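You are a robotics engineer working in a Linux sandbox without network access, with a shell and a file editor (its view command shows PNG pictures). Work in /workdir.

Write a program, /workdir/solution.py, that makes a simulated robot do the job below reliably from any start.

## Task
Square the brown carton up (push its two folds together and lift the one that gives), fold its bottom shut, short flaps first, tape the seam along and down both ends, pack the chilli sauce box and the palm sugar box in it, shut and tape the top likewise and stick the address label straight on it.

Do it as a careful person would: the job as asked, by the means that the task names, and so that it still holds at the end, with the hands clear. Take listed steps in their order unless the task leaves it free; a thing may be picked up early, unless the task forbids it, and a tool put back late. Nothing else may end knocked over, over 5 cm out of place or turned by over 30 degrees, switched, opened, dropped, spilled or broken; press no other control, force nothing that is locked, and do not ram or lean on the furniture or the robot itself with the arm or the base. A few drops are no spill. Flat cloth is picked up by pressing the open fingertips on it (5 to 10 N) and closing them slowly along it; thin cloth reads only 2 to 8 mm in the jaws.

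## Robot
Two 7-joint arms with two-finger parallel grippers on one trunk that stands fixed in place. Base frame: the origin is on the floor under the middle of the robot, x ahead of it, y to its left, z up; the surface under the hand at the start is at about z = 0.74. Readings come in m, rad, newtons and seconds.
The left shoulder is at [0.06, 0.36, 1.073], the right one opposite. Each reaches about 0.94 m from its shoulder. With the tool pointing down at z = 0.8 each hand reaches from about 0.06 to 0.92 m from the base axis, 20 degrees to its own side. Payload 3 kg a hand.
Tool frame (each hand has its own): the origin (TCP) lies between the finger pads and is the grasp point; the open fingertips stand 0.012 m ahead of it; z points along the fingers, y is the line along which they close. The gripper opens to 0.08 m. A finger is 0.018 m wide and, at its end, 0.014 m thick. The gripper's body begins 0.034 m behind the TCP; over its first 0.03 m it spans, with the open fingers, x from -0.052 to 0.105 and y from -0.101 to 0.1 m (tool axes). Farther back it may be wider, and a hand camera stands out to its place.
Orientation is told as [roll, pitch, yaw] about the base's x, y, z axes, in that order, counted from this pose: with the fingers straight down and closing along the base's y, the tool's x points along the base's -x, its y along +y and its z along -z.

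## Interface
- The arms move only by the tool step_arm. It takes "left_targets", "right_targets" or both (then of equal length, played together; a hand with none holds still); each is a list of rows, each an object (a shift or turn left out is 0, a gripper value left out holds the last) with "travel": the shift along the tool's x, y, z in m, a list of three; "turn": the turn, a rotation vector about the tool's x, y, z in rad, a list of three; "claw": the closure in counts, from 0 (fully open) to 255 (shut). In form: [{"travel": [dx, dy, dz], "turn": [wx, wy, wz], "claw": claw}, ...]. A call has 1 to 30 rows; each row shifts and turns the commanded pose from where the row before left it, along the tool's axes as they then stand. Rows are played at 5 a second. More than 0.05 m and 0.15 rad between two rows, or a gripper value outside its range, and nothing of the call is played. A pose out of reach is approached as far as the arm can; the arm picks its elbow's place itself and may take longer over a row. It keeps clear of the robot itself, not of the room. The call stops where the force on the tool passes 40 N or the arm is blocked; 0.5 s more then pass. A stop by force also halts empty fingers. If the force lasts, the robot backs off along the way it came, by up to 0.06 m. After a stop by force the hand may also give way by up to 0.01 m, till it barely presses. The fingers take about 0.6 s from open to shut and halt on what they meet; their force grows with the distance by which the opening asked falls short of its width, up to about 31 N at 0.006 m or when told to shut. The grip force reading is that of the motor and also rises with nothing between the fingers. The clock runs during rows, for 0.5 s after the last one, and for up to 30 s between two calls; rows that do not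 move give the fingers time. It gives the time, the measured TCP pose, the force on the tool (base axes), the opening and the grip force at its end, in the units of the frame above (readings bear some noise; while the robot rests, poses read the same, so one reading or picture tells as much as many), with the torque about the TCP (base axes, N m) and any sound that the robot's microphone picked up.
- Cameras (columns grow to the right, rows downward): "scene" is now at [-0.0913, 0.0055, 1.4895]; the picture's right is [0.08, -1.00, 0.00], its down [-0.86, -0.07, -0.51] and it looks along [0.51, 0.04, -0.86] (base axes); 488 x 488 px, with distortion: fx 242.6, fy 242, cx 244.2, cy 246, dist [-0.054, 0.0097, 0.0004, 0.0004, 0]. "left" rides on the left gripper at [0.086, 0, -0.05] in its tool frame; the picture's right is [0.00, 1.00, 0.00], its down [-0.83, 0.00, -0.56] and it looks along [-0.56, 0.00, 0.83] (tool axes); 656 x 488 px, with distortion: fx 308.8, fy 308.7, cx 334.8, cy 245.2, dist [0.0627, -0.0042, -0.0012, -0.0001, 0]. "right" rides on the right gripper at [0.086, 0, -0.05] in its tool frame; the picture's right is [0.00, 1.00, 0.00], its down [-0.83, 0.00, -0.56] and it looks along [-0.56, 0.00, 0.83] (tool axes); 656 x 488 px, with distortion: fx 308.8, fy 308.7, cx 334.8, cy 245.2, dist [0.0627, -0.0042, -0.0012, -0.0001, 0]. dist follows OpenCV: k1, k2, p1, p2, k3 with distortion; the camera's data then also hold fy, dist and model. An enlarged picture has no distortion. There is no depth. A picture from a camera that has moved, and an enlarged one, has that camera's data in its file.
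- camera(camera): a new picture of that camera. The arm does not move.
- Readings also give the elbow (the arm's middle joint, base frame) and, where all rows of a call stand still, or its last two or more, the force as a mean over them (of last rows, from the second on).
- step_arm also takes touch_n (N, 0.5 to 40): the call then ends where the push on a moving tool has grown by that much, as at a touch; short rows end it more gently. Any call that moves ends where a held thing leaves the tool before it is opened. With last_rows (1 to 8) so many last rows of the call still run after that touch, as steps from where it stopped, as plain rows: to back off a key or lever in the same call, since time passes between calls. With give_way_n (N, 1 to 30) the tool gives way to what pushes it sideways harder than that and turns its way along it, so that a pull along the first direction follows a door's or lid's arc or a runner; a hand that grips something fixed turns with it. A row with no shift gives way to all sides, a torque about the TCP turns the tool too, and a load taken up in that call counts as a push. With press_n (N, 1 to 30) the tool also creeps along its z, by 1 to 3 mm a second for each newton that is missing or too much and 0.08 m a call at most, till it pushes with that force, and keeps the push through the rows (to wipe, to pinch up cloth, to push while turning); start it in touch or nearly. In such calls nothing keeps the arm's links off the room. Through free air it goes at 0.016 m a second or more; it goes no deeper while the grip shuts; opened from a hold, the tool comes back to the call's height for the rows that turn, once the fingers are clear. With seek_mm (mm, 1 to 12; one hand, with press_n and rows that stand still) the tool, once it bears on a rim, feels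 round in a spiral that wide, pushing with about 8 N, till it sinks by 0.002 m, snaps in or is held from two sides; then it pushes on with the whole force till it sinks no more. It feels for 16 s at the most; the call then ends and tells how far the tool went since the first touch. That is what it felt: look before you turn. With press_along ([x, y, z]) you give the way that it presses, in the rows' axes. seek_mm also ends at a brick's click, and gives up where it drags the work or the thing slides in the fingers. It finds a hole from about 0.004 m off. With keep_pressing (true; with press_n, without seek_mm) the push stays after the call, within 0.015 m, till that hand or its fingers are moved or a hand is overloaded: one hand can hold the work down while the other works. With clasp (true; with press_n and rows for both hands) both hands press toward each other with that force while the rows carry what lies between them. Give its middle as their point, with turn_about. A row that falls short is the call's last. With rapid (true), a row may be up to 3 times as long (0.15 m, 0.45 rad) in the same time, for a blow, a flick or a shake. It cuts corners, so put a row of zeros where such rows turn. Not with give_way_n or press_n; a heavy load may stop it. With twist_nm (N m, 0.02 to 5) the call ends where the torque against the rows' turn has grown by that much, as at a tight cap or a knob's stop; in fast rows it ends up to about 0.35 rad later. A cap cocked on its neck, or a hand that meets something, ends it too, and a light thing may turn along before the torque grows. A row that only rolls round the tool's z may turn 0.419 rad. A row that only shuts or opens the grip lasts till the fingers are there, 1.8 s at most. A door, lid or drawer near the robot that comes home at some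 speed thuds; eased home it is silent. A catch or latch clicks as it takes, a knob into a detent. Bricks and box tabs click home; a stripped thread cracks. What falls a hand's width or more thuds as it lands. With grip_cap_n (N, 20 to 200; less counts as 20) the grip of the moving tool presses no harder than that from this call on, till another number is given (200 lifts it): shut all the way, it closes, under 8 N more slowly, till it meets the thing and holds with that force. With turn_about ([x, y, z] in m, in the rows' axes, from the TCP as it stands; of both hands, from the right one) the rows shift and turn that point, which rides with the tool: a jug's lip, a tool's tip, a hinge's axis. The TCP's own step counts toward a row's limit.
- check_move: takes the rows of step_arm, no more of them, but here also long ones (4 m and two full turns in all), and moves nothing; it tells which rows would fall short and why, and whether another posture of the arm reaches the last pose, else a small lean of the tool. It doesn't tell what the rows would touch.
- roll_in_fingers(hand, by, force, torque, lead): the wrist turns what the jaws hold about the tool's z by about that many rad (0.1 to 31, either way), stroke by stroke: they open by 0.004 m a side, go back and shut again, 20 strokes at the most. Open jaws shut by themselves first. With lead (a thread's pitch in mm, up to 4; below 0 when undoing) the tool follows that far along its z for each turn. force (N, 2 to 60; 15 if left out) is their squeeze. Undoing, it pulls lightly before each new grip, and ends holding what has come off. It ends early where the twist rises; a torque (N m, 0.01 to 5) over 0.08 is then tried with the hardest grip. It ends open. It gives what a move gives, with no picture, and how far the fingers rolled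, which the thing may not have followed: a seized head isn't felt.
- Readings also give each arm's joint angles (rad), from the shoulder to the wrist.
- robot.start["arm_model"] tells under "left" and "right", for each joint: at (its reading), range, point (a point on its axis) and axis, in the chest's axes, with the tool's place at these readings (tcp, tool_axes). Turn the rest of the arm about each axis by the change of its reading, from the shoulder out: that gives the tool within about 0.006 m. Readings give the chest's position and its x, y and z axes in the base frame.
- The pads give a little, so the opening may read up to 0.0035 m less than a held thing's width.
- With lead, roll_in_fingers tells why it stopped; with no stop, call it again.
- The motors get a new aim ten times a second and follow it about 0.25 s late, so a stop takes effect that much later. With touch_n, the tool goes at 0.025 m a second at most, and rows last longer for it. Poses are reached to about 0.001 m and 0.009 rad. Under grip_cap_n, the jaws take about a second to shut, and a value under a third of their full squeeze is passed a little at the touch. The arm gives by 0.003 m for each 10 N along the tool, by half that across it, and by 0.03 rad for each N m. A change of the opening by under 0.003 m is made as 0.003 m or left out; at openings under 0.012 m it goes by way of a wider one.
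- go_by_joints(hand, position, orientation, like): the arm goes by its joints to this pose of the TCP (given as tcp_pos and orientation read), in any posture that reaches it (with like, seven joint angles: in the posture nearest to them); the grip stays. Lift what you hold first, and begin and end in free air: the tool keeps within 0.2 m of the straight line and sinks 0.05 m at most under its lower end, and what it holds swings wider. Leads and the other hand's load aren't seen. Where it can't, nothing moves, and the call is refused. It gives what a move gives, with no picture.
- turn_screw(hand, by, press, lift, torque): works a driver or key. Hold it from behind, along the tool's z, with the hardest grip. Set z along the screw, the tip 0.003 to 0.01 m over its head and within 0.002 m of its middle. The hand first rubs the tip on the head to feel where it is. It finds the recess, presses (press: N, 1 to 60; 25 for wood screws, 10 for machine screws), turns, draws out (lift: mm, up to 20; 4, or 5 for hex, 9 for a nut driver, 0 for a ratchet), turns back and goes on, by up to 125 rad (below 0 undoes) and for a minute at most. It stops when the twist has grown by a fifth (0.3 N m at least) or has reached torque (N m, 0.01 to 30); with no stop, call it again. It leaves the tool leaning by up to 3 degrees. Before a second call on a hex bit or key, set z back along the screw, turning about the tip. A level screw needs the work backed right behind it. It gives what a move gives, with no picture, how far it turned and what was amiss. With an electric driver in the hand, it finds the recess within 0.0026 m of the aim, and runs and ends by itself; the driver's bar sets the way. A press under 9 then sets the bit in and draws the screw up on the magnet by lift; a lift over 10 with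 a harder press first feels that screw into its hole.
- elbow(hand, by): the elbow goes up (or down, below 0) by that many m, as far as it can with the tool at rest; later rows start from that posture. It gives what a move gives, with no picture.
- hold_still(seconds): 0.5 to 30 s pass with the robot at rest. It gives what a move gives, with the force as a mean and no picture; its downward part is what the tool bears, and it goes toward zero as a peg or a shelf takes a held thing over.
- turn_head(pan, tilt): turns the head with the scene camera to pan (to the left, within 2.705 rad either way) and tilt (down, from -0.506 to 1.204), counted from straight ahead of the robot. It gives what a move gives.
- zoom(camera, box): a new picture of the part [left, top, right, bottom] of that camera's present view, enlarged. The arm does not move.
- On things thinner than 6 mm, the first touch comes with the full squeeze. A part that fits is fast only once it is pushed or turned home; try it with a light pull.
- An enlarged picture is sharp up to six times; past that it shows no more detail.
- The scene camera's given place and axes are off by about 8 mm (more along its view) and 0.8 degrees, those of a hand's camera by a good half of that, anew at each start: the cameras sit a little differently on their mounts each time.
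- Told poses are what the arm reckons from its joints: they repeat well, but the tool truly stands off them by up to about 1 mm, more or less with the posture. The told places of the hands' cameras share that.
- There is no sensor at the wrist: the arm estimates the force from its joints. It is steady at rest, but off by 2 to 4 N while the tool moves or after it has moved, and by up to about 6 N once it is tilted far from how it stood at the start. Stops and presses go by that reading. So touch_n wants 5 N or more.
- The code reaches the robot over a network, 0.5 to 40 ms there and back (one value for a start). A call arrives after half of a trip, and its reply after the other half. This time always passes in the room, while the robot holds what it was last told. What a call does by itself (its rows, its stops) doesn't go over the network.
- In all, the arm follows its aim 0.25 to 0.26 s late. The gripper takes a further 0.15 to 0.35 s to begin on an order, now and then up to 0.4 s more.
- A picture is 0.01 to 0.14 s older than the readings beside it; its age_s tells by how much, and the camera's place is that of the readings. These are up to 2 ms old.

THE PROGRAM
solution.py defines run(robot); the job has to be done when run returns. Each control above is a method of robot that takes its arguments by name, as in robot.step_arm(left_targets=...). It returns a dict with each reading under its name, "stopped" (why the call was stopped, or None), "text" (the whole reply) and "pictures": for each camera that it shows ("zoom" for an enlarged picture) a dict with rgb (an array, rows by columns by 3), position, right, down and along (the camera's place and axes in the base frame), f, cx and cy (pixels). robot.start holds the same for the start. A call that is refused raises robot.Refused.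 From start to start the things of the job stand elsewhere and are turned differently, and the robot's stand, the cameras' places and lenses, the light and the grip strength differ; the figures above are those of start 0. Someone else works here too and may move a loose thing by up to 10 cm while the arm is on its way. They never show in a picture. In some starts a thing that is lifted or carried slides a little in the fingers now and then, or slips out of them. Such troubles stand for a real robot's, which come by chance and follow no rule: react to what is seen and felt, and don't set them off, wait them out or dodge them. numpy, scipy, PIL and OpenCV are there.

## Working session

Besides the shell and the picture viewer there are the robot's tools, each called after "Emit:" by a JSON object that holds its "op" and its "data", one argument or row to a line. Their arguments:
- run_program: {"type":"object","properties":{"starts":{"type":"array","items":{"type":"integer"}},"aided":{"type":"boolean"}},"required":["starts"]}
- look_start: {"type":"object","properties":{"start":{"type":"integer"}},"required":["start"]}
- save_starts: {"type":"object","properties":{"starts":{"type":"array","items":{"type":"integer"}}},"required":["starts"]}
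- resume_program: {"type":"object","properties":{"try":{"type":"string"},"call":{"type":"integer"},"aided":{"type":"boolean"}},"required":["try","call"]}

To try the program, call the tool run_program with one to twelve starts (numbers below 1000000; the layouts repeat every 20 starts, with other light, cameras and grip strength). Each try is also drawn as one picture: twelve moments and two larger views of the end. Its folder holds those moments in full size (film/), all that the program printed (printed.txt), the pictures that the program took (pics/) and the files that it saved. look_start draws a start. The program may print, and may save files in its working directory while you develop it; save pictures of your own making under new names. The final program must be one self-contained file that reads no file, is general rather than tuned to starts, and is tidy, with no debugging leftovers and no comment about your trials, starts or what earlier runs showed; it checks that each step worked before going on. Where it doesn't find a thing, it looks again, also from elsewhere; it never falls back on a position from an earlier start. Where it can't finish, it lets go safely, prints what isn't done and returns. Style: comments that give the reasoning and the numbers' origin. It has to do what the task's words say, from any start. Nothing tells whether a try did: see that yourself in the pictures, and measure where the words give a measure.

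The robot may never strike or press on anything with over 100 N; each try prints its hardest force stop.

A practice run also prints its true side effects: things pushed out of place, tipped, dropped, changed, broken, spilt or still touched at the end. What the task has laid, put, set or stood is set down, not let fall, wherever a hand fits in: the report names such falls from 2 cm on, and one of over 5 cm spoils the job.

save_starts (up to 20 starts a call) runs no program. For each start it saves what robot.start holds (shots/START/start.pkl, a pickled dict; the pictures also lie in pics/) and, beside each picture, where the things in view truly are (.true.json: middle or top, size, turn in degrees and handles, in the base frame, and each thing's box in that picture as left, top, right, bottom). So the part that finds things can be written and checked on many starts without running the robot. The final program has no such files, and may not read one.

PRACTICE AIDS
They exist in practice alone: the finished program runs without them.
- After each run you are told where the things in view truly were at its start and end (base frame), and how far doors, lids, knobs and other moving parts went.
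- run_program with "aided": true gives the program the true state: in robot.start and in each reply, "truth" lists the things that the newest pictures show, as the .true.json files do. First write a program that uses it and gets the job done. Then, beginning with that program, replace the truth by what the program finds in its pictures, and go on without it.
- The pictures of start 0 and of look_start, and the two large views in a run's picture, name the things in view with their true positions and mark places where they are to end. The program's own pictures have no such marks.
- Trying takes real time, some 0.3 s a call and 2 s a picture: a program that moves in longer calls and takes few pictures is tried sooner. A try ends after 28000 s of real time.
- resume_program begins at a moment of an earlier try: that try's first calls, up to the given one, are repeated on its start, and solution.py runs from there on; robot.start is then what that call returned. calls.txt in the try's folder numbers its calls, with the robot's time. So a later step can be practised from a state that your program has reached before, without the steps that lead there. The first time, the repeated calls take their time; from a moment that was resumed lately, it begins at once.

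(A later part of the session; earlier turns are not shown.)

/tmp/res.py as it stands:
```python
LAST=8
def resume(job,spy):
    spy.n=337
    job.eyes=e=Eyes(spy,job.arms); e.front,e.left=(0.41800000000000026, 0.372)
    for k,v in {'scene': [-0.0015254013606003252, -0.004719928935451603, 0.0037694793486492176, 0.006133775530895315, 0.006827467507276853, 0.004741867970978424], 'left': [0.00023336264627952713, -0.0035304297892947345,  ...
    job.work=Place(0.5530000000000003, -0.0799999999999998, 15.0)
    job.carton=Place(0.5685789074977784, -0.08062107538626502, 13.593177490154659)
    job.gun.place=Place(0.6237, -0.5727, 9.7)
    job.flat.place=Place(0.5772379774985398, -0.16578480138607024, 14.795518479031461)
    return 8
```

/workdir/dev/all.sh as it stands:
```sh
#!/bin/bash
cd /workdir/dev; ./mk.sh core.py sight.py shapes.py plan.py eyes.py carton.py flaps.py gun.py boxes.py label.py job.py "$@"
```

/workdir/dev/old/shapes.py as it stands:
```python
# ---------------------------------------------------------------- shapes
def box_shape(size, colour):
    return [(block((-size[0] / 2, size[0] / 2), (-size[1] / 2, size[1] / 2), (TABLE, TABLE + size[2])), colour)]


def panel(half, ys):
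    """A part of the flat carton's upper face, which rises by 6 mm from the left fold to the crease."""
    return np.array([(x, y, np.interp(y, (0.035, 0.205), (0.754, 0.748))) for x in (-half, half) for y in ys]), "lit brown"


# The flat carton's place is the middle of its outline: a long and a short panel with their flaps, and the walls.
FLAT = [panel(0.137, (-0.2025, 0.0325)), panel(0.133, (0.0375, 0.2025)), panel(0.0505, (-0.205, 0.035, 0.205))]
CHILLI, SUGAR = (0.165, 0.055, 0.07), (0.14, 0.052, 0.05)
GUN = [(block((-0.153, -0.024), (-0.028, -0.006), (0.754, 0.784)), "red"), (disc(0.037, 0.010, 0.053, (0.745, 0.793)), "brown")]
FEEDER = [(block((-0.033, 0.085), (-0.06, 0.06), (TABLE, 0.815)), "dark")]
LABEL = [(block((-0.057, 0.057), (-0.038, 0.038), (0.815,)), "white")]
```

```bash
cd /workdir/dev; cat eyes.py plan.py shapes.py wrap.py
```

```text
# ---------------------------------------------------------------- finding things
SHOULDER = {"left": np.array([0.06, 0.36, 0]), "right": np.array([0.06, -0.36, 0])}


class Thing:
    """A loose thing: the shapes that it may lie in, the headings to try and, if given, a plainer shape to search for."""

    def __init__(self, name, shapes, yaws, rough=None):
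        self.name, self.shapes, self.yaws, self.rough = name, shapes, yaws, rough
        self.shape, self.place = shapes[0], None

    def footprint(self):
        return footprint(self.shape, self.place)


class Eyes:
    def __init__(self, robot, arms):
        self.robot, self.arms = robot, arms
        self.mounts = {camera: np.zeros(6) for camera in ("scene", *HANDS)}
        robot.turn_head(pan=-0.2, tilt=0.85)  # has the whole reach of both arms in view
        self.scene = self.look("scene")
        self.front, self.left = table_edges(self.scene)

    def look(self, camera):
        return Picture(self.robot.camera(camera=camera)["pictures"][camera], self.mounts[camera])

    def close_up(self, shape, place, margin=0.04):
        """An enlarged picture of the shape from the head, which stays as it is."""
        corners = place.points(np.vstack([corners for corners, _ in shape]))
        pixels = self.scene.project(corners)
        half = min(np.ptp(pixels, axis=0).max() / 2 + margin * self.scene.scale(corners).max(), self.scene.size.min() / 2)
        middle = np.clip((pixels.min(0) + pixels.max(0)) / 2, half, self.scene.size - half)
        box = [int(v) for v in (*(middle - half), *(middle + half))]
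        return Picture(self.robot.zoom(camera="scene", box=box)["pictures"]["zoom"], self.mounts["scene"])

    def look_down(self, hand, target, yaw, height=1.02):
        """The hand's picture from above, with `target` in its middle, as far as the arm's reach allows."""
        # The camera stands 0.086 behind the TCP and looks 34 degrees ahead.
        p = at_height(target, 0) - rot(Z, yaw) @ X * (0.6 * (height + 0.05 - TABLE) - 0.086)
        out = p - SHOULDER[hand]
        p = SHOULDER[hand] + out * min(1, 0.72 / np.linalg.norm(out))
        self.arms.go(hand, (at_height(p, height), down(yaw)))
        return self.look(hand)

    def find(self, thing, hands=HANDS):
        """Look where the thing was last; else search the table from the head, and then with the cameras of these (free) hands."""
        def pictures():
            yield self.look("scene")
            for hand in hands:
                for y in (0, 0.3):
                    yield self.look_down(hand, SHOULDER[hand] * (0, 0.7 - y / 0.36, 0) + X * (self.front + 0.2), 0, 1.12)
                self.arms.withdraw(hand)

        def guesses():
            if thing.place:
                yield self.close_up(thing.shape, thing.place), thing.shape, thing.place
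            for picture in pictures():
                table = (self.front, self.front + 0.5), (self.left - 1.15, self.left + 0.05)
                found = [(rank, shape, place) for shape in thing.shapes
                         for rank, place in enumerate(search(picture, thing.rough or shape, *table, thing.yaws))]
                for _, shape, place in sorted(found, key=lambda guess: guess[0]):
                    yield self.close_up(shape, place) if picture.mount is self.mounts["scene"] else picture, shape, place

        for picture, shape, place in guesses():
            place, share = fit([picture], shape, place)
            if share > 0.6:
                self.arms.withdraw(*hands)
                thing.shape, thing.place = shape, place
                return place
        raise Trouble(f"the {thing.name} is not to be seen")

    def calibrate(self, flat):
        """Find how the three cameras sit on their mounts, from five views of the flat carton."""
        def view(camera, picture):
            near = [place.origin[i] + np.array([-0.05, 0.05]) for i in (0, 1)]
            seen = search(picture, flat.rough, *near, place.yaw + np.arange(-3, 4, 3))
            return camera, picture, fit([picture], flat.shape, (seen + [place])[0])[0]

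        for _ in range(3):
            place = self.find(flat)
            views = [view("scene", self.close_up(flat.shape, place))]
            for hand, side in zip(HANDS, (1, -1)):
                for y, yaw in ((0.05, 90), (0.17, 10)):
                    views.append(view(hand, self.look_down(hand, place(0, side * y, 0), place.yaw - side * yaw)))
                self.arms.withdraw(hand)
            flat.place, share = adjust(views, flat.shape, place)
            # The views only agree if the carton lay still all the while.
            self.scene = self.look("scene")
            if share > 0.6 and fit([self.close_up(flat.shape, place)], flat.shape, flat.place)[0].near(flat.place, 0.003, 1):
                self.front, self.left = table_edges(self.scene)
                return
            for mount in self.mounts.values():
                mount[:] = 0
        raise Trouble("the cameras do not agree on where the carton lies")

    def approach(self, hand, thing, look):
        """Bring the hand over the thing, which may have been moved meanwhile; `look` goes there and takes the picture."""
        for _ in range(4):
            place, share = fit([look(thing.place)], thing.shape, thing.place)
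            if share > 0.5 and place.near(thing.place, 0.015, 8):
                thing.place = place
                return place
            self.arms.withdraw(hand)
            self.find(thing, [hand])
        raise Trouble(f"the {thing.name} is not where the head sees it")

    def locate(self, shape, place, state, in_view=1.0):
        """Check that the carton has this shape and stands near `place`; gives its exact place.

        `in_view` is the share of its outline that the left arm is sure to leave free.
        """
        reaches = (0.02, 0.012, 0.006, 0.004)
        for _ in range(3):
            picture = self.close_up(shape, place, 0.06)
            seen, share = fit([picture], shape, place, reaches)
            if share < 0.8 * in_view:
                shifts = grid(*[np.arange(-0.09, 0.1, 0.03)] * 2, 0).reshape(-1, 3)
                seen, share = max((fit([picture], shape, place.changed(*shift), reaches) for shift in shifts), key=lambda result: result[1])
            if share > 0.65 * in_view and seen.near(place, 0.04, 10):
                return seen
            place = seen
        raise Trouble(f"the carton is not {state}")
# ---------------------------------------------------------------- room on the table
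def patch(xs, ys):
    return block(xs, ys, (TABLE,))[[0, 2, 3, 1]]


def footprint(shape, place):
    """The shape's parts seen from above, as convex polygons."""
    return [place.points(corners[hull(corners[:, :2])]) for corners, _ in shape]


def gap(these, those):
    """The least room between two lists of convex polygons (below 0: they overlap)."""
    def apart(a, b):
        sides = np.roll(a, -1, 0) - a
        outward = np.column_stack([sides[:, 1], -sides[:, 0]]) / np.linalg.norm(sides, axis=1)[:, None]
        return ((b @ outward.T).min(0) - (a * outward).sum(1)).max()

    return min(max(apart(a[:, :2], b[:, :2]), apart(b[:, :2], a[:, :2])) for a in these for b in those)


# What the carton, the hands and the left wrist sweep round the work place, lower than the other things' tops.
WORK_ROOM = [patch((-0.15, 0.15), (-0.295, 0.25)), patch((-0.105, 0.105), (-0.345, 0.31))]
WRIST_ROOM = [patch((-0.06, 0.1), (0.31, 0.46))]
# What the left hand and its camera sweep before the label, in the label's place.
LABEL_ROOM = [patch((-0.2, 0), (-0.05, 0.115))]


def placed(place, polygons):
    return [place.points(polygon) for polygon in polygons]


def choose_work_place(front, fixed):
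    """Near the table's front edge, and as near as `fixed` things allow to where both arms have most range in their joints."""
    def cost(place):
        room = gap(placed(place, WORK_ROOM + WRIST_ROOM), fixed)
        return abs(place.origin[0] - 0.5) + abs(place.origin[1] + 0.08) + 0.004 * abs(place.yaw - 15) + 20 * max(0.015 - room, 0)

    # The standing carton's near corner lies 0.12 before its middle.
    return min((Place(front + x, y, yaw) for x in (0.135, 0.15) for y in np.arange(-0.34, 0.02, 0.01) for yaw in (5, 10, 15, 20)), key=cost)


def choose_parking(box, taken, others, front, left):
    """The nearest spot at the table's left end that is clear of `taken` and leaves room for the fingers beside the `others`."""
    def cost(place):
        foot, fingers = footprint(box.shape, place), [place.points(patch((-0.02, 0.02), (-0.06, 0.06)))]
        room = min(gap(foot, taken + others), gap(fingers, others) + 0.01, foot[0][:, 0].min() - front, left - foot[0][:, 1].max())
        return np.linalg.norm(place.origin - box.place.origin) + 0.001 * abs(place.yaw + 45) + 20 * max(0.025 - room, 0)

    return min((Place(front + x, left - y, yaw) for x in np.arange(0.04, 0.35, 0.015) for y in np.arange(0.04, 0.25, 0.015)
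                for yaw in (-90, -60, -30, 0, 15)), key=cost)
# ---------------------------------------------------------------- the things' shapes, measured in pictures
def box_shape(size, colour):
    return [(block((-size[0] / 2, size[0] / 2), (-size[1] / 2, size[1] / 2), (TABLE, TABLE + size[2])), colour)]


def panel(half, ys):
    """A part of the flat carton's upper face, which rises by 6 mm from the left fold to the crease."""
    return np.array([(x, y, np.interp(y, (0.035, 0.205), (0.754, 0.748))) for x in (-half, half) for y in ys]), "lit brown"


# The flat carton's place is the middle of its outline: a long and a short panel with their flaps, and the walls.
FLAT = [panel(0.137, (-0.2025, 0.0325)), panel(0.133, (0.0375, 0.2025)), panel(0.0505, (-0.2042, 0.035, 0.2042))]
FLAT_ROUGH = [panel(0.135, (-0.204, 0.204))]
CHILLI, SUGAR = (0.165, 0.055, 0.07), (0.14, 0.052, 0.05)
GUN = [(block((-0.153, -0.024), (-0.028, -0.006), (0.754, 0.784)), "red"), (disc(0.037, 0.010, 0.053, (0.745, 0.793)), "brown")]
# Fallen on its other face, it lies as if turned end over end, with its plate over much of the roll.
GUN_OVER = [(block((0.024, 0.153), (-0.028, -0.006), (0.745, 0.773)), "red"), (disc(-0.035, 0.010, 0.053, (0.743, 0.791)), "brown"),
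            (np.array([(-0.14, -0.057, 0.796), (0.043, -0.032, 0.796), (0.043, 0.023, 0.796), (-0.062, 0.023, 0.796)]), None)]
# The feeder is told in its label's place.
FEEDER_TOP = 0.815
FEEDER = [(block((-0.033, 0.085), (-0.06, 0.06), (TABLE, FEEDER_TOP)), None)]
LABEL = [(block((-0.057, 0.057), (-0.038, 0.038), (FEEDER_TOP,)), "white")]
# ---- development wrapper
import sys, pickle, time, traceback
LOG=open('trace.txt','w'); TRUTH={}; SNAP=set()
def where():
    return [(f.name,f.lineno) for f in traceback.extract_stack() if f.name not in ('g','where','move','go','shift','grip','rest','swing','take','<lambda>','look','close_up','w') and f.filename==where.__code__.co_filename][2:]
class Spy:
    def __init__(s,r): s.r=r; s.start=r.start; s.Refused=r.Refused; s.n=0; s.last=''; s.T={}; s.t=0
    def __getattr__(s,k):
        f=getattr(s.r,k)
        def g(**kw):
            o=f(**kw); s.n+=1; W=where(); tag='/'.join(w[0] for w in W[-2:-1])+' %s:%d'%(W[-1] if W else ('',0)); s.t=o.get('t',s.t)
            if o.get('pictures') and o.get('truth'): s.T={t['name']:t for t in o['truth']}; TRUTH[s.n]=(tag,s.T)
            l=[x for x in o.get('text','').splitlines() if 'stops so far' in x]; h=[x for x in o.get('text','').splitlines() if x.startswith('heard')]
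            if 'left_tcp_pos' in o and not o.get('pictures'):
                print(s.n,'%.0f'%s.t,k[:4],tag,*['%s%s F%s w%.4f q%s'%(c[0],np.round(o[c+'_tcp_pos'],3),np.round(o[c+'_contact_force']),o[c+'_width'],np.round(o[c+'_joint angles'],1)) for c in HANDS if c+'_targets' in kw or kw.get('hand')==c],o.get('stopped') or '',*h,file=LOG,flush=True)
            else: print(s.n,k,tag,kw.get('camera'),file=LOG,flush=True)
            if (o.get('stopped') and not ('touch_n' in kw and 'as much as was asked' in o['stopped'])) or (l and l[0]!=s.last and ': 0' not in l[0]): print('SPY',s.n,tag,o.get('stopped'),l)
            if any('thud' in x for x in h): print('SPY',s.n,tag,h)
            if l: s.last=l[0]
            if W and W[-1][0] in SNAP and k=='step_arm': s.n+=1; s.r.zoom(camera='scene',box=[130,130,330,330])
            return o
        return g
def true_place(T,name):
    if name=='carton':
        t=T.get('brown carton'); P=lambda n:T.get('brown carton %s wall'%n,{}).get('centre')
        if not t: return
        yaw=wrap(t['yaw']+90-15,180)+15
        if t['centre'][2]<0.75: c=t['centre']
        elif P('back'): c=(np.array(P('back'))+t['centre'])/2
        elif P('left') and P('right'): c=(np.array(P('left'))+P('right'))/2
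        else: return
        return Place(*c[:2],yaw)
    t=T.get({'flat carton':'brown carton','tape gun':'red tape gun'}.get(name,name))
    if t:
        P=Place(*t['centre'][:2],t['yaw']+(90 if name in('flat carton','address label') else 0))
        return P.moved(0,-0.085) if name=='flat carton' else P
def err(spy,name,P):
    Q=true_place(spy.T,name)
    return '%s %s'%(name.split()[-1 if 'box' not in name else 0],P)+(' err %.1f %.1f %.1f'%(*Q.local(P.origin)[:2]*1000,wrap(P.yaw-Q.yaw,180)) if Q else '')
_fit=fit; SH=[0]
def fit(*a,**k):
    r=_fit(*a,**k); SH[0]=r[0].share=r[1]; return r
def hook(cls,name,say):
    f=getattr(cls,name) if cls else globals()[name]
    def w(*a,**k):
        r=f(*a,**k); say(r,*a,**k); return r
    setattr(cls,name,w) if cls else globals().__setitem__(name,w)
def run(robot):
    np.set_printoptions(suppress=True,linewidth=250); spy=Spy(robot); t0=time.time()
    def note(*a): print('#',*a,file=LOG,flush=True)
    hook(Eyes,'find',lambda r,e,t,*a:note('find',err(spy,t.name,r),'%.2f'%SH[0]))
    hook(Eyes,'approach',lambda r,e,h,t,l:note('approach',err(spy,t.name,r),'%.2f'%SH[0]))
    _loc=Eyes.locate
    def loc(e,s,p,st,**k):
        try: return _loc(e,s,p,st,**k)
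        except Trouble:
            Q=true_place(spy.T,'carton'); print('LOCATE FAILED',spy.n,st,'%.2f'%SH[0],Q)
            if not Q: raise
            return Sleeve(Q,p.skew,p.lying)
    Eyes.locate=loc
    hook(Eyes,'locate',lambda r,e,s,p,st,**k:note('locate',st,err(spy,'carton',r),'skew %.1f'%r.skew,'%.2f'%getattr(r,'share',0)))
    hook(Eyes,'calibrate',lambda r,e,t:note('calibrate',err(spy,t.name,t.place),'edges %.3f %.3f'%(e.front,e.left)))
    hook(None,'see_grip',lambda r,*a:note('grip %.4f %.1f'%(r.along,r.slant)))
    hook(None,'choose_work_place',lambda r,*a:note('work',r))
    hook(None,'label_slant',lambda r,*a:print('label slant',r))
    hook(None,'tape_lies',lambda r,*a:r or print('TAPE NOT SEEN',spy.n))
    hook(None,'packed',lambda r,*a:r or print('NOT PACKED',spy.n))
    job=Job(spy); steps=job.steps()
    try:
        first=resume(job,spy) if 'resume' in globals() else 0
        if 'extra' in globals(): extra(job,spy)
        for i,(name,step) in list(enumerate(steps+[('end',None)]))[first:]:
            pickle.dump(dict(mounts=job.eyes and job.eyes.mounts,edges=job.eyes and (job.eyes.front,job.eyes.left),**{k:p and (*p.origin[:2],p.yaw) for k,p in dict(work=job.work,carton=job.carton,gun=job.gun.place,flat=job.flat.place).items()}),open('state%d.pkl'%i,'wb'))
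            note('STEP',i,name,'call',spy.n)
            if i>=min(LAST,len(steps)): break
            step()
        print('done t=%.0f calls %d real %.0f'%(spy.t,spy.n,time.time()-t0))
    except Trouble as e:
        print('TROUBLE call',spy.n,e,[(f.name,f.lineno) for f in traceback.extract_tb(e.__traceback__)][1:])
        spy.zoom(camera='scene',box=[100,100,400,400]); job.let_go()
    finally: pickle.dump(TRUTH,open('truth.pkl','wb'))
LAST=99
```

```bash
cd /workdir/dev; cat sight.py flaps.py boxes.py label.py
```

```text
# ---------------------------------------------------------------- pictures
# Hue is the angle of (log R/G, log G/B) against the grey table, in degrees.
HUES = {"red": (-45, 28), "brown": (33, 68), "lit brown": (33, 68), "yellow": (66, 120)}
CELL = 0.004


class Picture:
    """A camera's picture; `mount` is the shift (m) and turn (rad) of the true camera against the told one."""

    def __init__(self, data, mount):
        self.mount = mount
        self.position = np.array(data["position"])
        self.axes = np.column_stack([data[axis] for axis in ("right", "down", "along")])
        self.focal = np.array([data["f"], data.get("fy", data["f"])])
        self.middle = np.array([data["cx"], data["cy"]])
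        self.lens = data.get("dist", np.zeros(4))[:4]
        self.size = np.array(data["rgb"].shape[1::-1])
        rgb = cv2.GaussianBlur(data["rgb"].astype(np.float32), (0, 0), 0.7) + 4
        self.chroma = -np.diff(np.log(rgb), axis=2)
        self.warmth = (rgb[..., 0] - rgb[..., 2]) / (rgb[..., 0] + rgb[..., 2])
        self.light = rgb.mean(2)
        self.glare = np.clip((self.light - 170) / 50, 0, 1)
        # Colours are told against the table, which fills the plainer half of the space before the robot.
        pixels = self.project(grid(np.arange(0.4, 0.85, 0.01), np.arange(-0.75, 0.35, 0.01), TABLE))
        pixels = pixels[self.holds(pixels)].astype(int)
        chroma, light = self.chroma[pixels[:, 1], pixels[:, 0]], self.light[pixels[:, 1], pixels[:, 0]]
        plain = np.argsort(chroma.sum(1))[:len(pixels) // 2]
        self.grey, self.table_light = (np.median(chroma[plain], 0), np.median(light[plain])) if len(plain) else (0, 128)
        self.grey_warmth = np.tanh(np.sum(self.grey) / 2)

    def project(self, points):
        p = ((points - self.position) @ self.axes - self.mount[:3]) @ Rotation.from_rotvec(self.mount[3:]).as_matrix()
        depth = np.maximum(p[..., 2], 0.01)
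        x, y = p[..., 0] / depth, p[..., 1] / depth
        k1, k2, p1, p2 = self.lens
        r2 = np.minimum(x * x + y * y, 4)
        bulge = 1 + k1 * r2 + k2 * r2 * r2
        return self.middle + self.focal * np.stack([x * bulge + 2 * p1 * x * y + p2 * (r2 + 2 * x * x),
                                                    y * bulge + 2 * p2 * x * y + p1 * (r2 + 2 * y * y)], -1)

    def scale(self, points):
        """Pixels per metre at these points."""
        return self.focal[0] / np.maximum((points - self.position) @ self.axes[:, 2], 0.01)

    def holds(self, pixels):
        return np.all((pixels >= 1) & (pixels < self.size - 2), -1)

    def read(self, image, pixels):
        return ndimage.map_coordinates(image, [pixels[..., 1], pixels[..., 0]], order=1, mode="nearest")

    def shows(self, colour):
        """Where the picture has this colour, from 0 to 1; glare on the glossy things leaves only a tint."""
        a, b = np.moveaxis(self.chroma - self.grey, 2, 0)
        if colour == "white":
            return np.clip(0.5 + np.log(self.light / self.table_light) / 2, 0, 1) * np.clip(2 - np.hypot(a, b) / 0.2, 0, 1)
        hue, (low, high) = np.degrees(np.arctan2(b, a)), HUES[colour]
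        depth = np.hypot(a, b) * (1 if "brown" in colour else 1 + 2 * self.glare)
        return np.clip((depth - 0.14) / 0.12, 0, 1) * ((hue > low) & (hue < high))

    def profiles(self, colour, lines):
        """Along lines of pixels that run out of a thing: a measure that falls by about 1 at its edge."""
        light, warmth = self.read(self.light, lines), self.read(self.warmth, lines) - self.grey_warmth
        if colour == "white":
            return 2 * light / light.max(1, keepdims=True)
        if colour == "lit brown":  # only the upper face counts, not the shaded board below it
            return 4 * warmth * light / light.max(1, keepdims=True)
        if colour == "brown":
            return 4 * warmth
        # The boxes' white print and stripes belong to them too.
        return np.clip(np.maximum(3 * warmth, 2.5 * np.log(light / light[:, -1:]) - 0.2), 0, 1)


def grid(xs, ys, z):
    return np.stack(np.broadcast_arrays(xs[:, None], ys[None, :], z), -1)


def block(xs, ys, zs):
    return np.array([(x, y, z) for x in xs for y in ys for z in zs])


def disc(x, y, radius, zs):
    return np.array([(x + radius * cos(a), y + radius * sin(a), z) for a in range(0, 360, 15) for z in zs])


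def hull(points):
    """Indices of the convex outline of points in a plane, counter-clockwise."""
    return cv2.convexHull(np.float32(points), returnPoints=False)[:, 0]


def depth_in(polygon, points):
    """How far the points lie inside a convex, counter-clockwise polygon (below 0: outside)."""
    sides = np.roll(polygon, -1, 0) - polygon
    inward = np.column_stack([-sides[:, 1], sides[:, 0]]) / np.linalg.norm(sides, axis=1)[:, None]
    return (points @ inward.T - (polygon * inward).sum(1)).min(-1)


# A shape is a list of convex parts (corners, colour) in its own place; a part without a colour only hides others.

def search(picture, shape, xs, ys, yaws):
    """Up to four places, the best first, where the shape's colours stand out from what is round them."""
    reach = int(max(np.abs(corners[:, :2]).max() for corners, _ in shape) * 1.42 / CELL) + 5
    xs, ys = (np.arange(low - reach * CELL, high + reach * CELL, CELL) for low, high in (xs, ys))
    solids = []
    for corners, colour in shape:
        if colour:
            # A cell is filled if the colour shows at both the part's foot and its top above that cell.
            image = picture.shows(colour)
            levels = [picture.project(grid(xs, ys, z)) for z in (corners[:, 2].min(), corners[:, 2].max())]
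            solid = np.min([picture.read(image, px) * picture.holds(px) for px in levels], 0)
            solids.append((corners[hull(corners[:, :2])], np.float32(solid)))
    cells = grid(*[np.arange(-reach, reach + 1) * CELL] * 2, 0)
    scores = np.zeros((len(yaws), len(xs) - 2 * reach, len(ys) - 2 * reach))
    for score, yaw in zip(scores, yaws):
        for foot, solid in solids:
            depth = depth_in(foot[:, :2], (cells @ rot(Z, yaw))[..., :2])
            inside, ring = depth > 0.001, (depth < -0.004) & (depth > -0.016)
            score += cv2.matchTemplate(solid, np.float32(inside / inside.sum() - ring / ring.sum()), cv2.TM_CCORR) / len(solids)
    best = scores.max(0)
    peaks = np.argwhere((best == ndimage.maximum_filter(best, 35)) & (best > 0.15))
    return [Place(xs[i + reach], ys[j + reach], yaws[scores[:, i, j].argmax()])
            for i, j in sorted(peaks, key=lambda peak: -best[tuple(peak)])[:4]]


def outline(picture, shape, place):
    """Points 4 mm apart on the shape's outline in the picture, their outward normals there and their colours."""
    rings = []
    for corners, _ in shape:
        pixels = picture.project(place.points(corners))
        order = hull(pixels)
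        rings.append((corners[order], pixels[order]))
    points, normals, colours = [], [], []
    for (corners, pixels), (_, colour) in zip(rings, shape):
        for a, b, side in zip(corners, np.roll(corners, -1, 0), np.roll(pixels, -1, 0) - pixels) if colour else ():
            count = round(np.linalg.norm(b - a) / CELL)
            if count < 2 or not side.any():
                continue
            along, normal = a + (b - a) * (np.arange(count)[:, None] + 0.5) / count, unit([side[1], -side[0]])
            seen, out = picture.project(place.points(along)), picture.scale(place.points(along))[:, None] * normal
            free = picture.holds(seen)
            for other in (ring for _, ring in rings if ring is not pixels):
                free &= (depth_in(other, seen + 0.0005 * out) < 0) & (depth_in(other, seen + 0.008 * out) < 0)
            points += list(along[free])
            normals += [normal] * free.sum()
            colours += [colour] * free.sum()
    return np.reshape(points, (-1, 3)), np.reshape(normals, (-1, 2)), np.array(colours)


class Edges:
    """Where the picture has the steepest edge within `reach` (m) of each point of a shape's outline."""

    def __init__(self, picture, shape, place, reach):
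        points, normals, colours = outline(picture, shape, place)
        self.picture, self.count = picture, len(points)
        pixels, scale = picture.project(place.points(points)), picture.scale(place.points(points))
        steps = np.linspace(-1.25, 1.25, 41) * np.maximum(reach * scale, 3)[:, None]
        lines = pixels[:, None] + steps[..., None] * normals[:, None]
        profile = np.zeros(steps.shape)
        for colour in set(colours):
            profile[colours == colour] = picture.profiles(colour, lines[colours == colour])
        fall = -ndimage.gaussian_filter1d(profile, 1.5, axis=1, order=1, mode="nearest")
        rows, peak = np.arange(len(points)), 4 + fall[:, 4:-4].argmax(1)
        before, top, after = (fall[rows, peak + i] for i in (-1, 0, 1))
        offset = steps[rows, peak] + (steps[:, 1] - steps[:, 0]) * (after - before) / np.maximum(2 * (2 * top - before - after), 1e-6)
        contrast = profile[rows, np.maximum(peak - 8, 0)] - profile[rows, np.minimum(peak + 8, 40)]
        found = (contrast > 0.2) & (top >= before) & (top >= after)
        self.points, self.normals, self.scale = points[found], normals[found], scale[found]
        self.pixels = (pixels + offset[:, None] * normals)[found]

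    def misses(self, place):
        """How far (m) the outline at this place lies from the edges found."""
        return ((self.picture.project(place.points(self.points)) - self.pixels) * self.normals).sum(1) / self.scale

    def hits(self, place):
        return np.sum(np.abs(self.misses(place)) < 0.0025)


def fit(pictures, shape, place, reaches=(0.012, 0.006, 0.004)):
    """Move the shape onto its edges in the pictures; also gives the share of the outline that then lies on one."""
    for reach in reaches:
        edges = [Edges(picture, shape, place, reach) for picture in pictures]

        def misses(change):
            # The weak pull toward the start settles what the edges leave open.
            return np.concatenate([e.misses(place.changed(*change * place.SLACK)) for e in edges] + [3e-5 * change])

        place = place.changed(*optimize.least_squares(misses, 0 * place.SLACK, loss="cauchy", f_scale=reach / 4).x * place.SLACK)
    return place, sum(e.hits(place) for e in edges) / max(sum(e.count for e in edges), 20)


def adjust(views, shape, place):
    """Find the cameras' mounts, and with them the shape's true place, from views (camera, picture, place seen)."""
    cameras = {camera: picture.mount for camera, picture, _ in views}
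    # The stated errors of the mounts (8 mm and 0.8 degrees; hands: 0.6 of that) weigh against edges good to 3 mm,
    # since the points along one edge err together.
    spread = np.concatenate([np.repeat((0.008, 0.014), 3) * (1 if camera == "scene" else 0.6) for camera in cameras])
    edges = [Edges(picture, shape, seen, 0.01) for _, picture, seen in views]
    values = np.concatenate([[*place.origin[:2], place.yaw], *cameras.values()])

    def misses(values):
        for mount, part in zip(cameras.values(), values[3:].reshape(-1, 6)):
            mount[:] = part
        return np.concatenate([e.misses(Place(*values[:3])) for e in edges] + [0.003 * values[3:] / spread])

    for reach in (0.01, 0.005, 0.004):
        values = optimize.least_squares(misses, values, loss="soft_l1", f_scale=reach / 4, x_scale="jac").x
        misses(values)
        edges = [Edges(picture, shape, Place(*values[:3]), max(reach / 2, 0.004)) for _, picture, _ in views]
    return Place(*values[:3]), min(e.hits(Place(*values[:3])) / max(e.count, 20) for e in edges)


def table_edges(picture):
    """x of the table's front edge, where it gets darker, and y of its left one, where the grey gives way to wood."""
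    xs, ys = np.arange(0.15, 0.65, 0.002), np.arange(-0.45, 0.2, 0.005)
    light = np.log(np.median(picture.read(picture.light, picture.project(grid(xs, ys, TABLE))), 1))
    # Before the top's edge come 15 mm of its shaded side, then the darker floor.
    front = xs[20 + np.argmax(2 * light[22:] - light[18:-4] - light[:-22] - np.abs(light[22:] - np.log(picture.table_light)))]
    xs, ys = front + np.arange(0.03, 0.35, 0.005), np.arange(0, 0.75, 0.002)
    warm = picture.read(picture.warmth, picture.project(grid(xs, ys, TABLE))) > picture.grey_warmth + 0.1
    return front, ys[np.cumsum(warm.mean(0) - 0.6).argmin()] - 0.01
# ---------------------------------------------------------------- flaps
# For folding, the left elbow goes in and the right one out, which keeps the two wrists apart over the carton.
FOLD_POSTURE = {"left": (-0.9, -0.8, 1.7, 2.4, 2.0, 0.9, -1.8), "right": (-0.7, 0.9, 1.3, 2.1, -1.1, 1.1, -2.2)}


def on_flap(crease, inward, angle, reach, R, span=(-0.014, 0.014), face=1):
    """The pose in which a fingertip bears on a flap that stands `angle` inward of upright.

    The tip lies `reach` from the crease, on the flap's outer face (1) or its inner one (-1);
    `span` is where the tip is along the tool's y (shut fingers, if left out).
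    """
    corners = np.array([(x, y, TIP) for x in (-0.009, 0.009) for y in span]) @ R.T
    along = cos(angle) * Z + sin(angle) * inward
    normal = face * (sin(angle) * Z - cos(angle) * inward)
    sideways = np.cross(along, normal)
    tip = corners.mean(0)
    return (crease + (reach - tip @ along) * along - (tip @ sideways) * sideways
            + (BOARD - (corners @ normal).min()) * normal, R)


def spread(arms, carton, rim, both):
    """Bend the far long flap outward, and with `both` the near one too; they spring back halfway.

    The empty carton weighs 1 N, so the pushes must cancel, or else the left hand holds the near flap.
    The hands lean apart diagonally, which keeps the left wrist from the right forearm.
    """
    near, far = [[(*on_flap(np.array([side * HALF_WIDE, 0, rim]), -side * X, angle, reach, R, face=-1), SHUT)
                  for angle, reach in ((16, 0.072), (0, 0.07), (-20, 0.068), (-40, 0.066), (-65, 0.064), (-90, 0.062))]
                 for side, R in ((-1, leaning(rot(Z, -60) @ -X, 28)), (1, leaning(rot(Z, -45) @ X, 20)))]
    if not both:
        near = [(np.array([-HALF_WIDE, 0.085, rim + FLAP - 0.011]), leaning(Y, 30), claw(0.04))] * len(far)
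    ways = carton.way(near), carton.way(far)
    arms.move(*[[raised(way[0], 0.07, way[0][2]), way[0]] for way in ways])
    if not both:
        arms.grip("left", SHUT)
    arms.move(*[[pose[:2] for pose in way[1:]] for way in ways], step=0.01)
    arms.move(*[[way[-2][:2], way[-3][:2]] for way in ways], step=0.025)
    if not both:
        arms.grip("left", claw(0.04))
    arms.move(*[raised(way[-3], 0.08) for way in ways], step=0.025)


def shut_flaps(arms, carton, rim, both):
    """Fold the short flaps, then the near and the far long one; ends with the left hand holding these two."""
    # The short flaps go in together, so that the pushes cancel.  The right hand's open fingers end on both;
    # it stands 35 mm beyond the seam with its camera over the spread flap, to leave room for the near flap.
    low = rim - 2 * BOARD
    left = [on_flap(np.array([0.012, HALF_LONG, low]), -Y, angle, reach, leaning(Y, 60))
            for angle, reach in ((-14, 0.062), (0, 0.055), (15, 0.043), (35, 0.033), (55, 0.028), (75, 0.028), (88, 0.028), (90, 0.028), (90, 0.028))]
    right = [on_flap(np.array([0.035, -HALF_LONG, low]), Y, angle, reach, down(180), span=(0.040, 0.054))
             for angle, reach in ((-14, 0.074), (0, 0.072), (18, 0.071), (33, 0.07), (44, 0.07), (52, 0.07), (60, 0.07), (75, 0.072), (90, 0.075))]
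    for hand, way, y in zip(HANDS, (left, right), (0.26, -0.28)):
        arms.swing(hand, (carton(0, y, 1.1), carton.axes @ way[0][1]), FOLD_POSTURE[hand])
    arms.move(carton.way([raised(left[0], 0.06, SHUT), left[0]]), carton.way([raised(right[0], 0.06, OPEN), right[0]]))
    arms.move(carton.way(left[1:4]), carton.way(right[1:4]), step=0.008)
    arms.move(carton.way(left[4:]), carton.way(right[4:]), step=0.008)

    # The near flap: the fingertip slides toward the crease as it pushes, which holds the carton down.
    near = [on_flap(np.array([-HALF_WIDE, y, rim]), X, angle, reach, leaning(rot(Z, swing) @ -X, 45))
            for angle, reach, y, swing in ((-62, 0.074, 0.07, -65), (-45, 0.073, 0.07, -65), (-22, 0.072, 0.07, -65), (0, 0.07, 0.07, -65),
                                           (20, 0.063, 0.07, -65), (42, 0.056, 0.07, -65), (65, 0.052, 0.07, -55), (90, 0.05, 0.07, -45))]
    near = near if both else near[2:]
    R = near[0][1]
    clear = arms.shifted("left", carton.axes @ (0, 0.06, 0.04))
    arms.go("left", [clear] + carton.way([(np.array([-0.19, 0.16, rim + 0.1]), R), (near[0][0] + (-0.025, 0.015, 0.02), R), near[0]]))
    arms.go("left", carton.way(near[1:-2]), step=0.008)
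    # Half shut, it already keeps the short flaps down, so the right hand can leave.
    arms.go("right", [arms.shifted("right", 0.09 * Z), *carton.way([(np.array([0.1, -0.08, rim + 0.12]), leaning(-Y, 13), claw(0.06))])])
    arms.go("left", carton.way(near[-2:]), step=0.008)

    # The far flap is drawn in by the farther of two open fingers; the nearer one then lands on the near flap.
    R = leaning(-Y, 13)
    far = [on_flap(np.array([HALF_WIDE, -0.075, rim]), -X, angle, reach, R, span=(-0.044, -0.030))
           for angle, reach in ((-30, 0.076), (-15, 0.076), (0, 0.075), (20, 0.07), (45, 0.06), (70, 0.053), (90, 0.05))]
    behind = (np.array([HALF_WIDE + FLAP + 0.005, -0.075, rim + 0.04]) - R @ (0, -0.030, TIP), R)
    arms.go("right", carton.way([raised(behind, 0.06), behind]))
    arms.go("right", carton.way(far[:3]), step=0.008)
    arms.go("right", carton.way(far[3:]), step=0.008)

    arms.shift("left", carton.axes @ (-0.02, 0.02, 0.04))
    hold_seam(arms, carton, rim, 0.002)
    arms.shift("right", carton.axes @ (0, -0.03, 0.08))


def hold_seam(arms, carton, rim, depth):
    """Press on both long flaps near the left end, a finger on each; each mm of `depth` makes about 3 N."""
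    pose = on_flap(np.array([0, 0.095, rim]), -X, 90, 0, leaning(Y, 20))
    arms.go("left", carton.way([raised(pose, 0.04, claw(0.06)), raised(pose, 0.008)]))
    free = arms.force("left")[2]
    arms.go("left", carton.way([raised(pose, -depth)]), step=0.003)
    if not 2 < arms.force("left")[2] - free < 25:
        raise Trouble("the flaps do not lie level under the left hand")
# ---------------------------------------------------------------- boxes
class Box(Thing):
    def __init__(self, name, size, colour):
        super().__init__(name, [box_shape(size, colour)], range(-90, 90, 5))
        self.size, self.colour = size, colour


def grip_box(arms, eyes, box, depth):
    """Take the box across its width with the left hand, the TCP `depth` under its top."""
    def over(place, height):
        # Of the two headings, the one that leaves the wrist room to turn toward the carton.
        return place(0, 0, TABLE + box.size[2] + height), down(wrap(place.yaw + 30, 180) - 30)

    def look(place):
        arms.go("left", [raised(over(place, 0), 0.18, OPEN), over(place, 0.08)])
        return eyes.look("left")

    for _ in range(3):
        place = eyes.approach("left", box, look)
        arms.go("left", over(place, 0.025))
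        if (not arms.go("left", over(place, -depth), step=0.005, touch_n=12)
                and abs(arms.grip("left", SHUT) - box.size[1]) < 0.004):
            return
        arms.grip("left", OPEN)
        arms.withdraw("left")
        eyes.find(box, ["left"])
    raise Trouble(f"the {box.name} does not come between the fingers")


def check_held(arms, box):
    if arms.width("left") < box.size[1] / 2:
        raise Slipped(f"the {box.name} slipped")


def park_box(arms, eyes, box, spot):
    grip_box(arms, eyes, box, 0.012)
    p, R = arms.aim["left"]
    q, S = spot(0, 0, p[2]), down(wrap(spot.yaw + 30, 180) - 30)
    arms.go("left", [(p + 0.09 * Z, R), (q + 0.09 * Z, S), (q + 0.015 * Z, S)], step=0.03)  # just over the feeder's top
    check_held(arms, box)
    arms.go("left", (q - 0.002 * Z, S), step=0.002, touch_n=6)
    arms.grip("left", claw(box.size[1] + 0.016))


def pack_box(arms, eyes, box, carton, side, roll, height):
    """Set the box along the far (`side` 1) or the near wall (-1), with the TCP going down to `height`.

    The hand's body is wider than the carton, so the box is held by its very top, and the hand is
    rolled by `roll` degrees to lift that side of its body over the spread flap.
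    """
    grip_box(arms, eyes, box, 0.004)
    p, R = arms.aim["left"]
    level, rolled = carton.axes @ down(-90), carton.axes @ rot(Y, -side * roll) @ down(-90)
    q = carton(side * 0.028, -0.02, height)
    arms.go("left", [(at_height(p, 1.02), R), (carton(0, -0.02, 1.02), level), (carton(0.01 * side, -0.02, 0.92), level),
                     (at_height(q, 0.88), rolled), (q + 0.025 * Z, rolled)], step=0.03)
    check_held(arms, box)
    arms.go("left", (q, rolled), step=0.003, touch_n=6)
    arms.grip("left", claw(box.size[1] + 0.008))
    arms.shift("left", carton.axes @ (-0.005 * side, 0, 0.03), step=0.006)
    arms.go("left", (carton(0, -0.02, 0.92), level))


def packed(arms, eyes, box, carton):
    """Whether the box's colour fills a good part of the size of its top inside the carton, seen from the left hand."""
    p, R = arms.aim["left"]
    arms.go("left", [(at_height(p, 1.02), R), (carton(0, -0.02, 1.02), carton.axes @ down(-90), OPEN)])
    picture = eyes.look("left")
    inside = carton.points(grid(np.arange(-0.08, 0.08, CELL), np.arange(-0.115, 0.115, CELL), TABLE + 0.006 + box.size[2]))
    return picture.read(picture.shows(box.colour), picture.project(inside)).sum() * CELL ** 2 > 0.3 * box.size[0] * box.size[1]
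# ---------------------------------------------------------------- label
# The label lies on the feeder at z = 0.815 and stands 24 mm out over its front.
LABEL_POSTURE = (-0.3, 0.9, 1.2, 2.0, -1.4, 0.7, 0.2)


def label_hand(place, x, z, pitch, *closure):
    """The left hand with its fingertips at (x, z) of `place`, pointing `pitch` ahead of straight down."""
    R = place.axes @ rot(Y, -pitch) @ down(-90)
    return (place(x, 0, z) - TIP * R[:, 2], R, *closure)


def take_label(arms, eyes, label):
    """Pinch the free end, and peel the rest off by drawing it up and over."""
    place = eyes.approach("left", label, lambda place: eyes.look_down("left", place.origin, place.yaw, 0.98))
    arms.swing("left", label_hand(place, -0.12, 0.93, 45), LABEL_POSTURE)
    arms.go("left", label_hand(place, -0.075, 0.83, 45, claw(0.036)), step=0.02)
    arms.go("left", [label_hand(place, x, z, 45) for x, z in ((-0.06, 0.815), (-0.039, 0.815), (-0.037, 0.824))], step=0.005)
    arms.grip("left", SHUT)
    arms.rest()
    arms.go("left", [label_hand(place, *point) for point in
                     ((-0.033, 0.835, 35), (-0.01, 0.865, 20), (0.03, 0.905, 10), (0.03, 0.975, 10))], step=0.01)


def lay_label(arms, spot, top):
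    """Set the hanging end on the carton and draw the hand back and down, so that the label rolls out over `spot`."""
    arms.go("left", [label_hand(spot, -0.05, 1.0, 20), label_hand(spot, 0.002, top + 0.09, 35)], step=0.02)
    arms.go("left", [label_hand(spot, x, top + z, 35) for x, z in
                     ((0.002, 0.076), (-0.012, 0.06), (-0.024, 0.04), (-0.0305, 0.018))], step=0.004)
    arms.grip("left", claw(0.014))
    arms.go("left", [label_hand(spot, -0.05, top + 0.025, 35), label_hand(spot, -0.08, top + 0.04, 35)], step=0.005)


def press_label(arms, spot, top):
    """Dab it down from end to end with two spread fingertips, 2.5 mm deep for about 8 N."""
    R = spot.axes @ down()
    for x in (0.045, 0.022, 0, -0.022, -0.045):
        pose = (spot(x, 0, top + TIP), R)
        arms.go("left", [raised(pose, 0.02, claw(0.03)), raised(pose, 0.005)], step=0.02)
        arms.go("left", [raised(pose, -0.0025)] * 3 + [raised(pose, 0.005)], step=0.003)


def label_slant(eyes, spot, top):
    """How many degrees the label on the carton lies askew; None if it is not there."""
    shape = [(corners + (top - FEEDER_TOP) * Z, colour) for corners, colour in LABEL]
    picture = eyes.close_up(shape, spot, 0.06)
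    for guess in search(picture, shape, *[spot.origin[i] + np.array([-0.05, 0.05]) for i in (0, 1)], spot.yaw + np.arange(-30, 31, 5)):
        place, share = fit([picture], shape, guess)
        if share > 0.6:
            return abs(place.yaw - spot.yaw)
```

```bash
cd /workdir/runs; ls -d 090*; ls 090_start210*; ls 090_start210*/film; cat 090_start210*/printed.txt; cd ../dev; cat mont.py; cat res.py
```

```text
090_start200
090_start204
090_start206
090_start210
090_start217
090_start219
calls.txt
film
film.png
pics
printed.txt
solution.py
state0.pkl
state1.pkl
state10.pkl
state2.pkl
state3.pkl
state4.pkl
state5.pkl
state6.pkl
state7.pkl
state8.pkl
state9.pkl
trace.txt
truth.pkl
00_0s.png
01_31s.png
02_51s.png
03_91s.png
04_145s.png
05_237s.png
06_340s.png
07_448s.png
08_538s.png
09_667s.png
10_827s.png
11_976s.png
TAPE NOT SEEN 393
label slant 0.21786848350183163
done t=976 calls 535 real 1161
import sys
from PIL import Image, ImageDraw
def mont(files,out='/tmp/m.png',cols=3,w=520):
    ims=[Image.open(f).convert('RGB') for f in files]
    ims=[i.resize((w,int(i.height*w/i.width)),Image.LANCZOS) for i in ims]
    h=max(i.height for i in ims); rows=(len(ims)+cols-1)//cols
    W=Image.new('RGB',(w*min(cols,len(ims)),h*rows))
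    for k,i in enumerate(ims):
        ImageDraw.Draw(i).text((3,3),files[k].split('/')[-1],fill=(255,0,255))
        W.paste(i,((k%cols)*w,(k//cols)*h))
    W.save(out)
if __name__=='__main__':
    mont(sys.argv[3:],cols=int(sys.argv[1]),w=int(sys.argv[2]))
"""res.py RUN STEP [LAST] [extra.py] -> builds solution.py for resuming; prints the call"""
import sys,pickle,glob,re,subprocess,numpy as np
run=glob.glob('/workdir/runs/%03d_start%s'%(int(sys.argv[1].split(':')[0]),(sys.argv[1].split(':')+['*'])[1]))[0]; i=int(sys.argv[2]); last=int(sys.argv[3]) if len(sys.argv)>3 else 99
S=pickle.load(open(run+'/state%d.pkl'%i,'rb')); tr=open(run+'/trace.txt').read()
call=int(re.search(r'# STEP %d .* call (\d+)'%i,tr).group(1))
src='''LAST=%d
def resume(job,spy):
    spy.n=%d
    job.eyes=e=Eyes(spy,job.arms); e.front,e.left=%r
    for k,v in %r.items(): e.mounts[k][:]=v
'''%(last,call,tuple(map(float,S['edges'])),{k:v.tolist() for k,v in S['mounts'].items()})
for k,t in(('work','job.work'),('carton','job.carton'),('gun','job.gun.place'),('flat','job.flat.place')):
    if S[k]: src+='    %s=%s(Place%r)\n'%(t,'Sleeve'*(k=='carton'),tuple(map(float,S[k])))
src+='    return %d\n'%i
open('/tmp/res.py','w').write(src); subprocess.run(['/workdir/dev/all.sh','wrap.py','/tmp/res.py']+sys.argv[4:]); print(run.split('/')[-1],call)
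```

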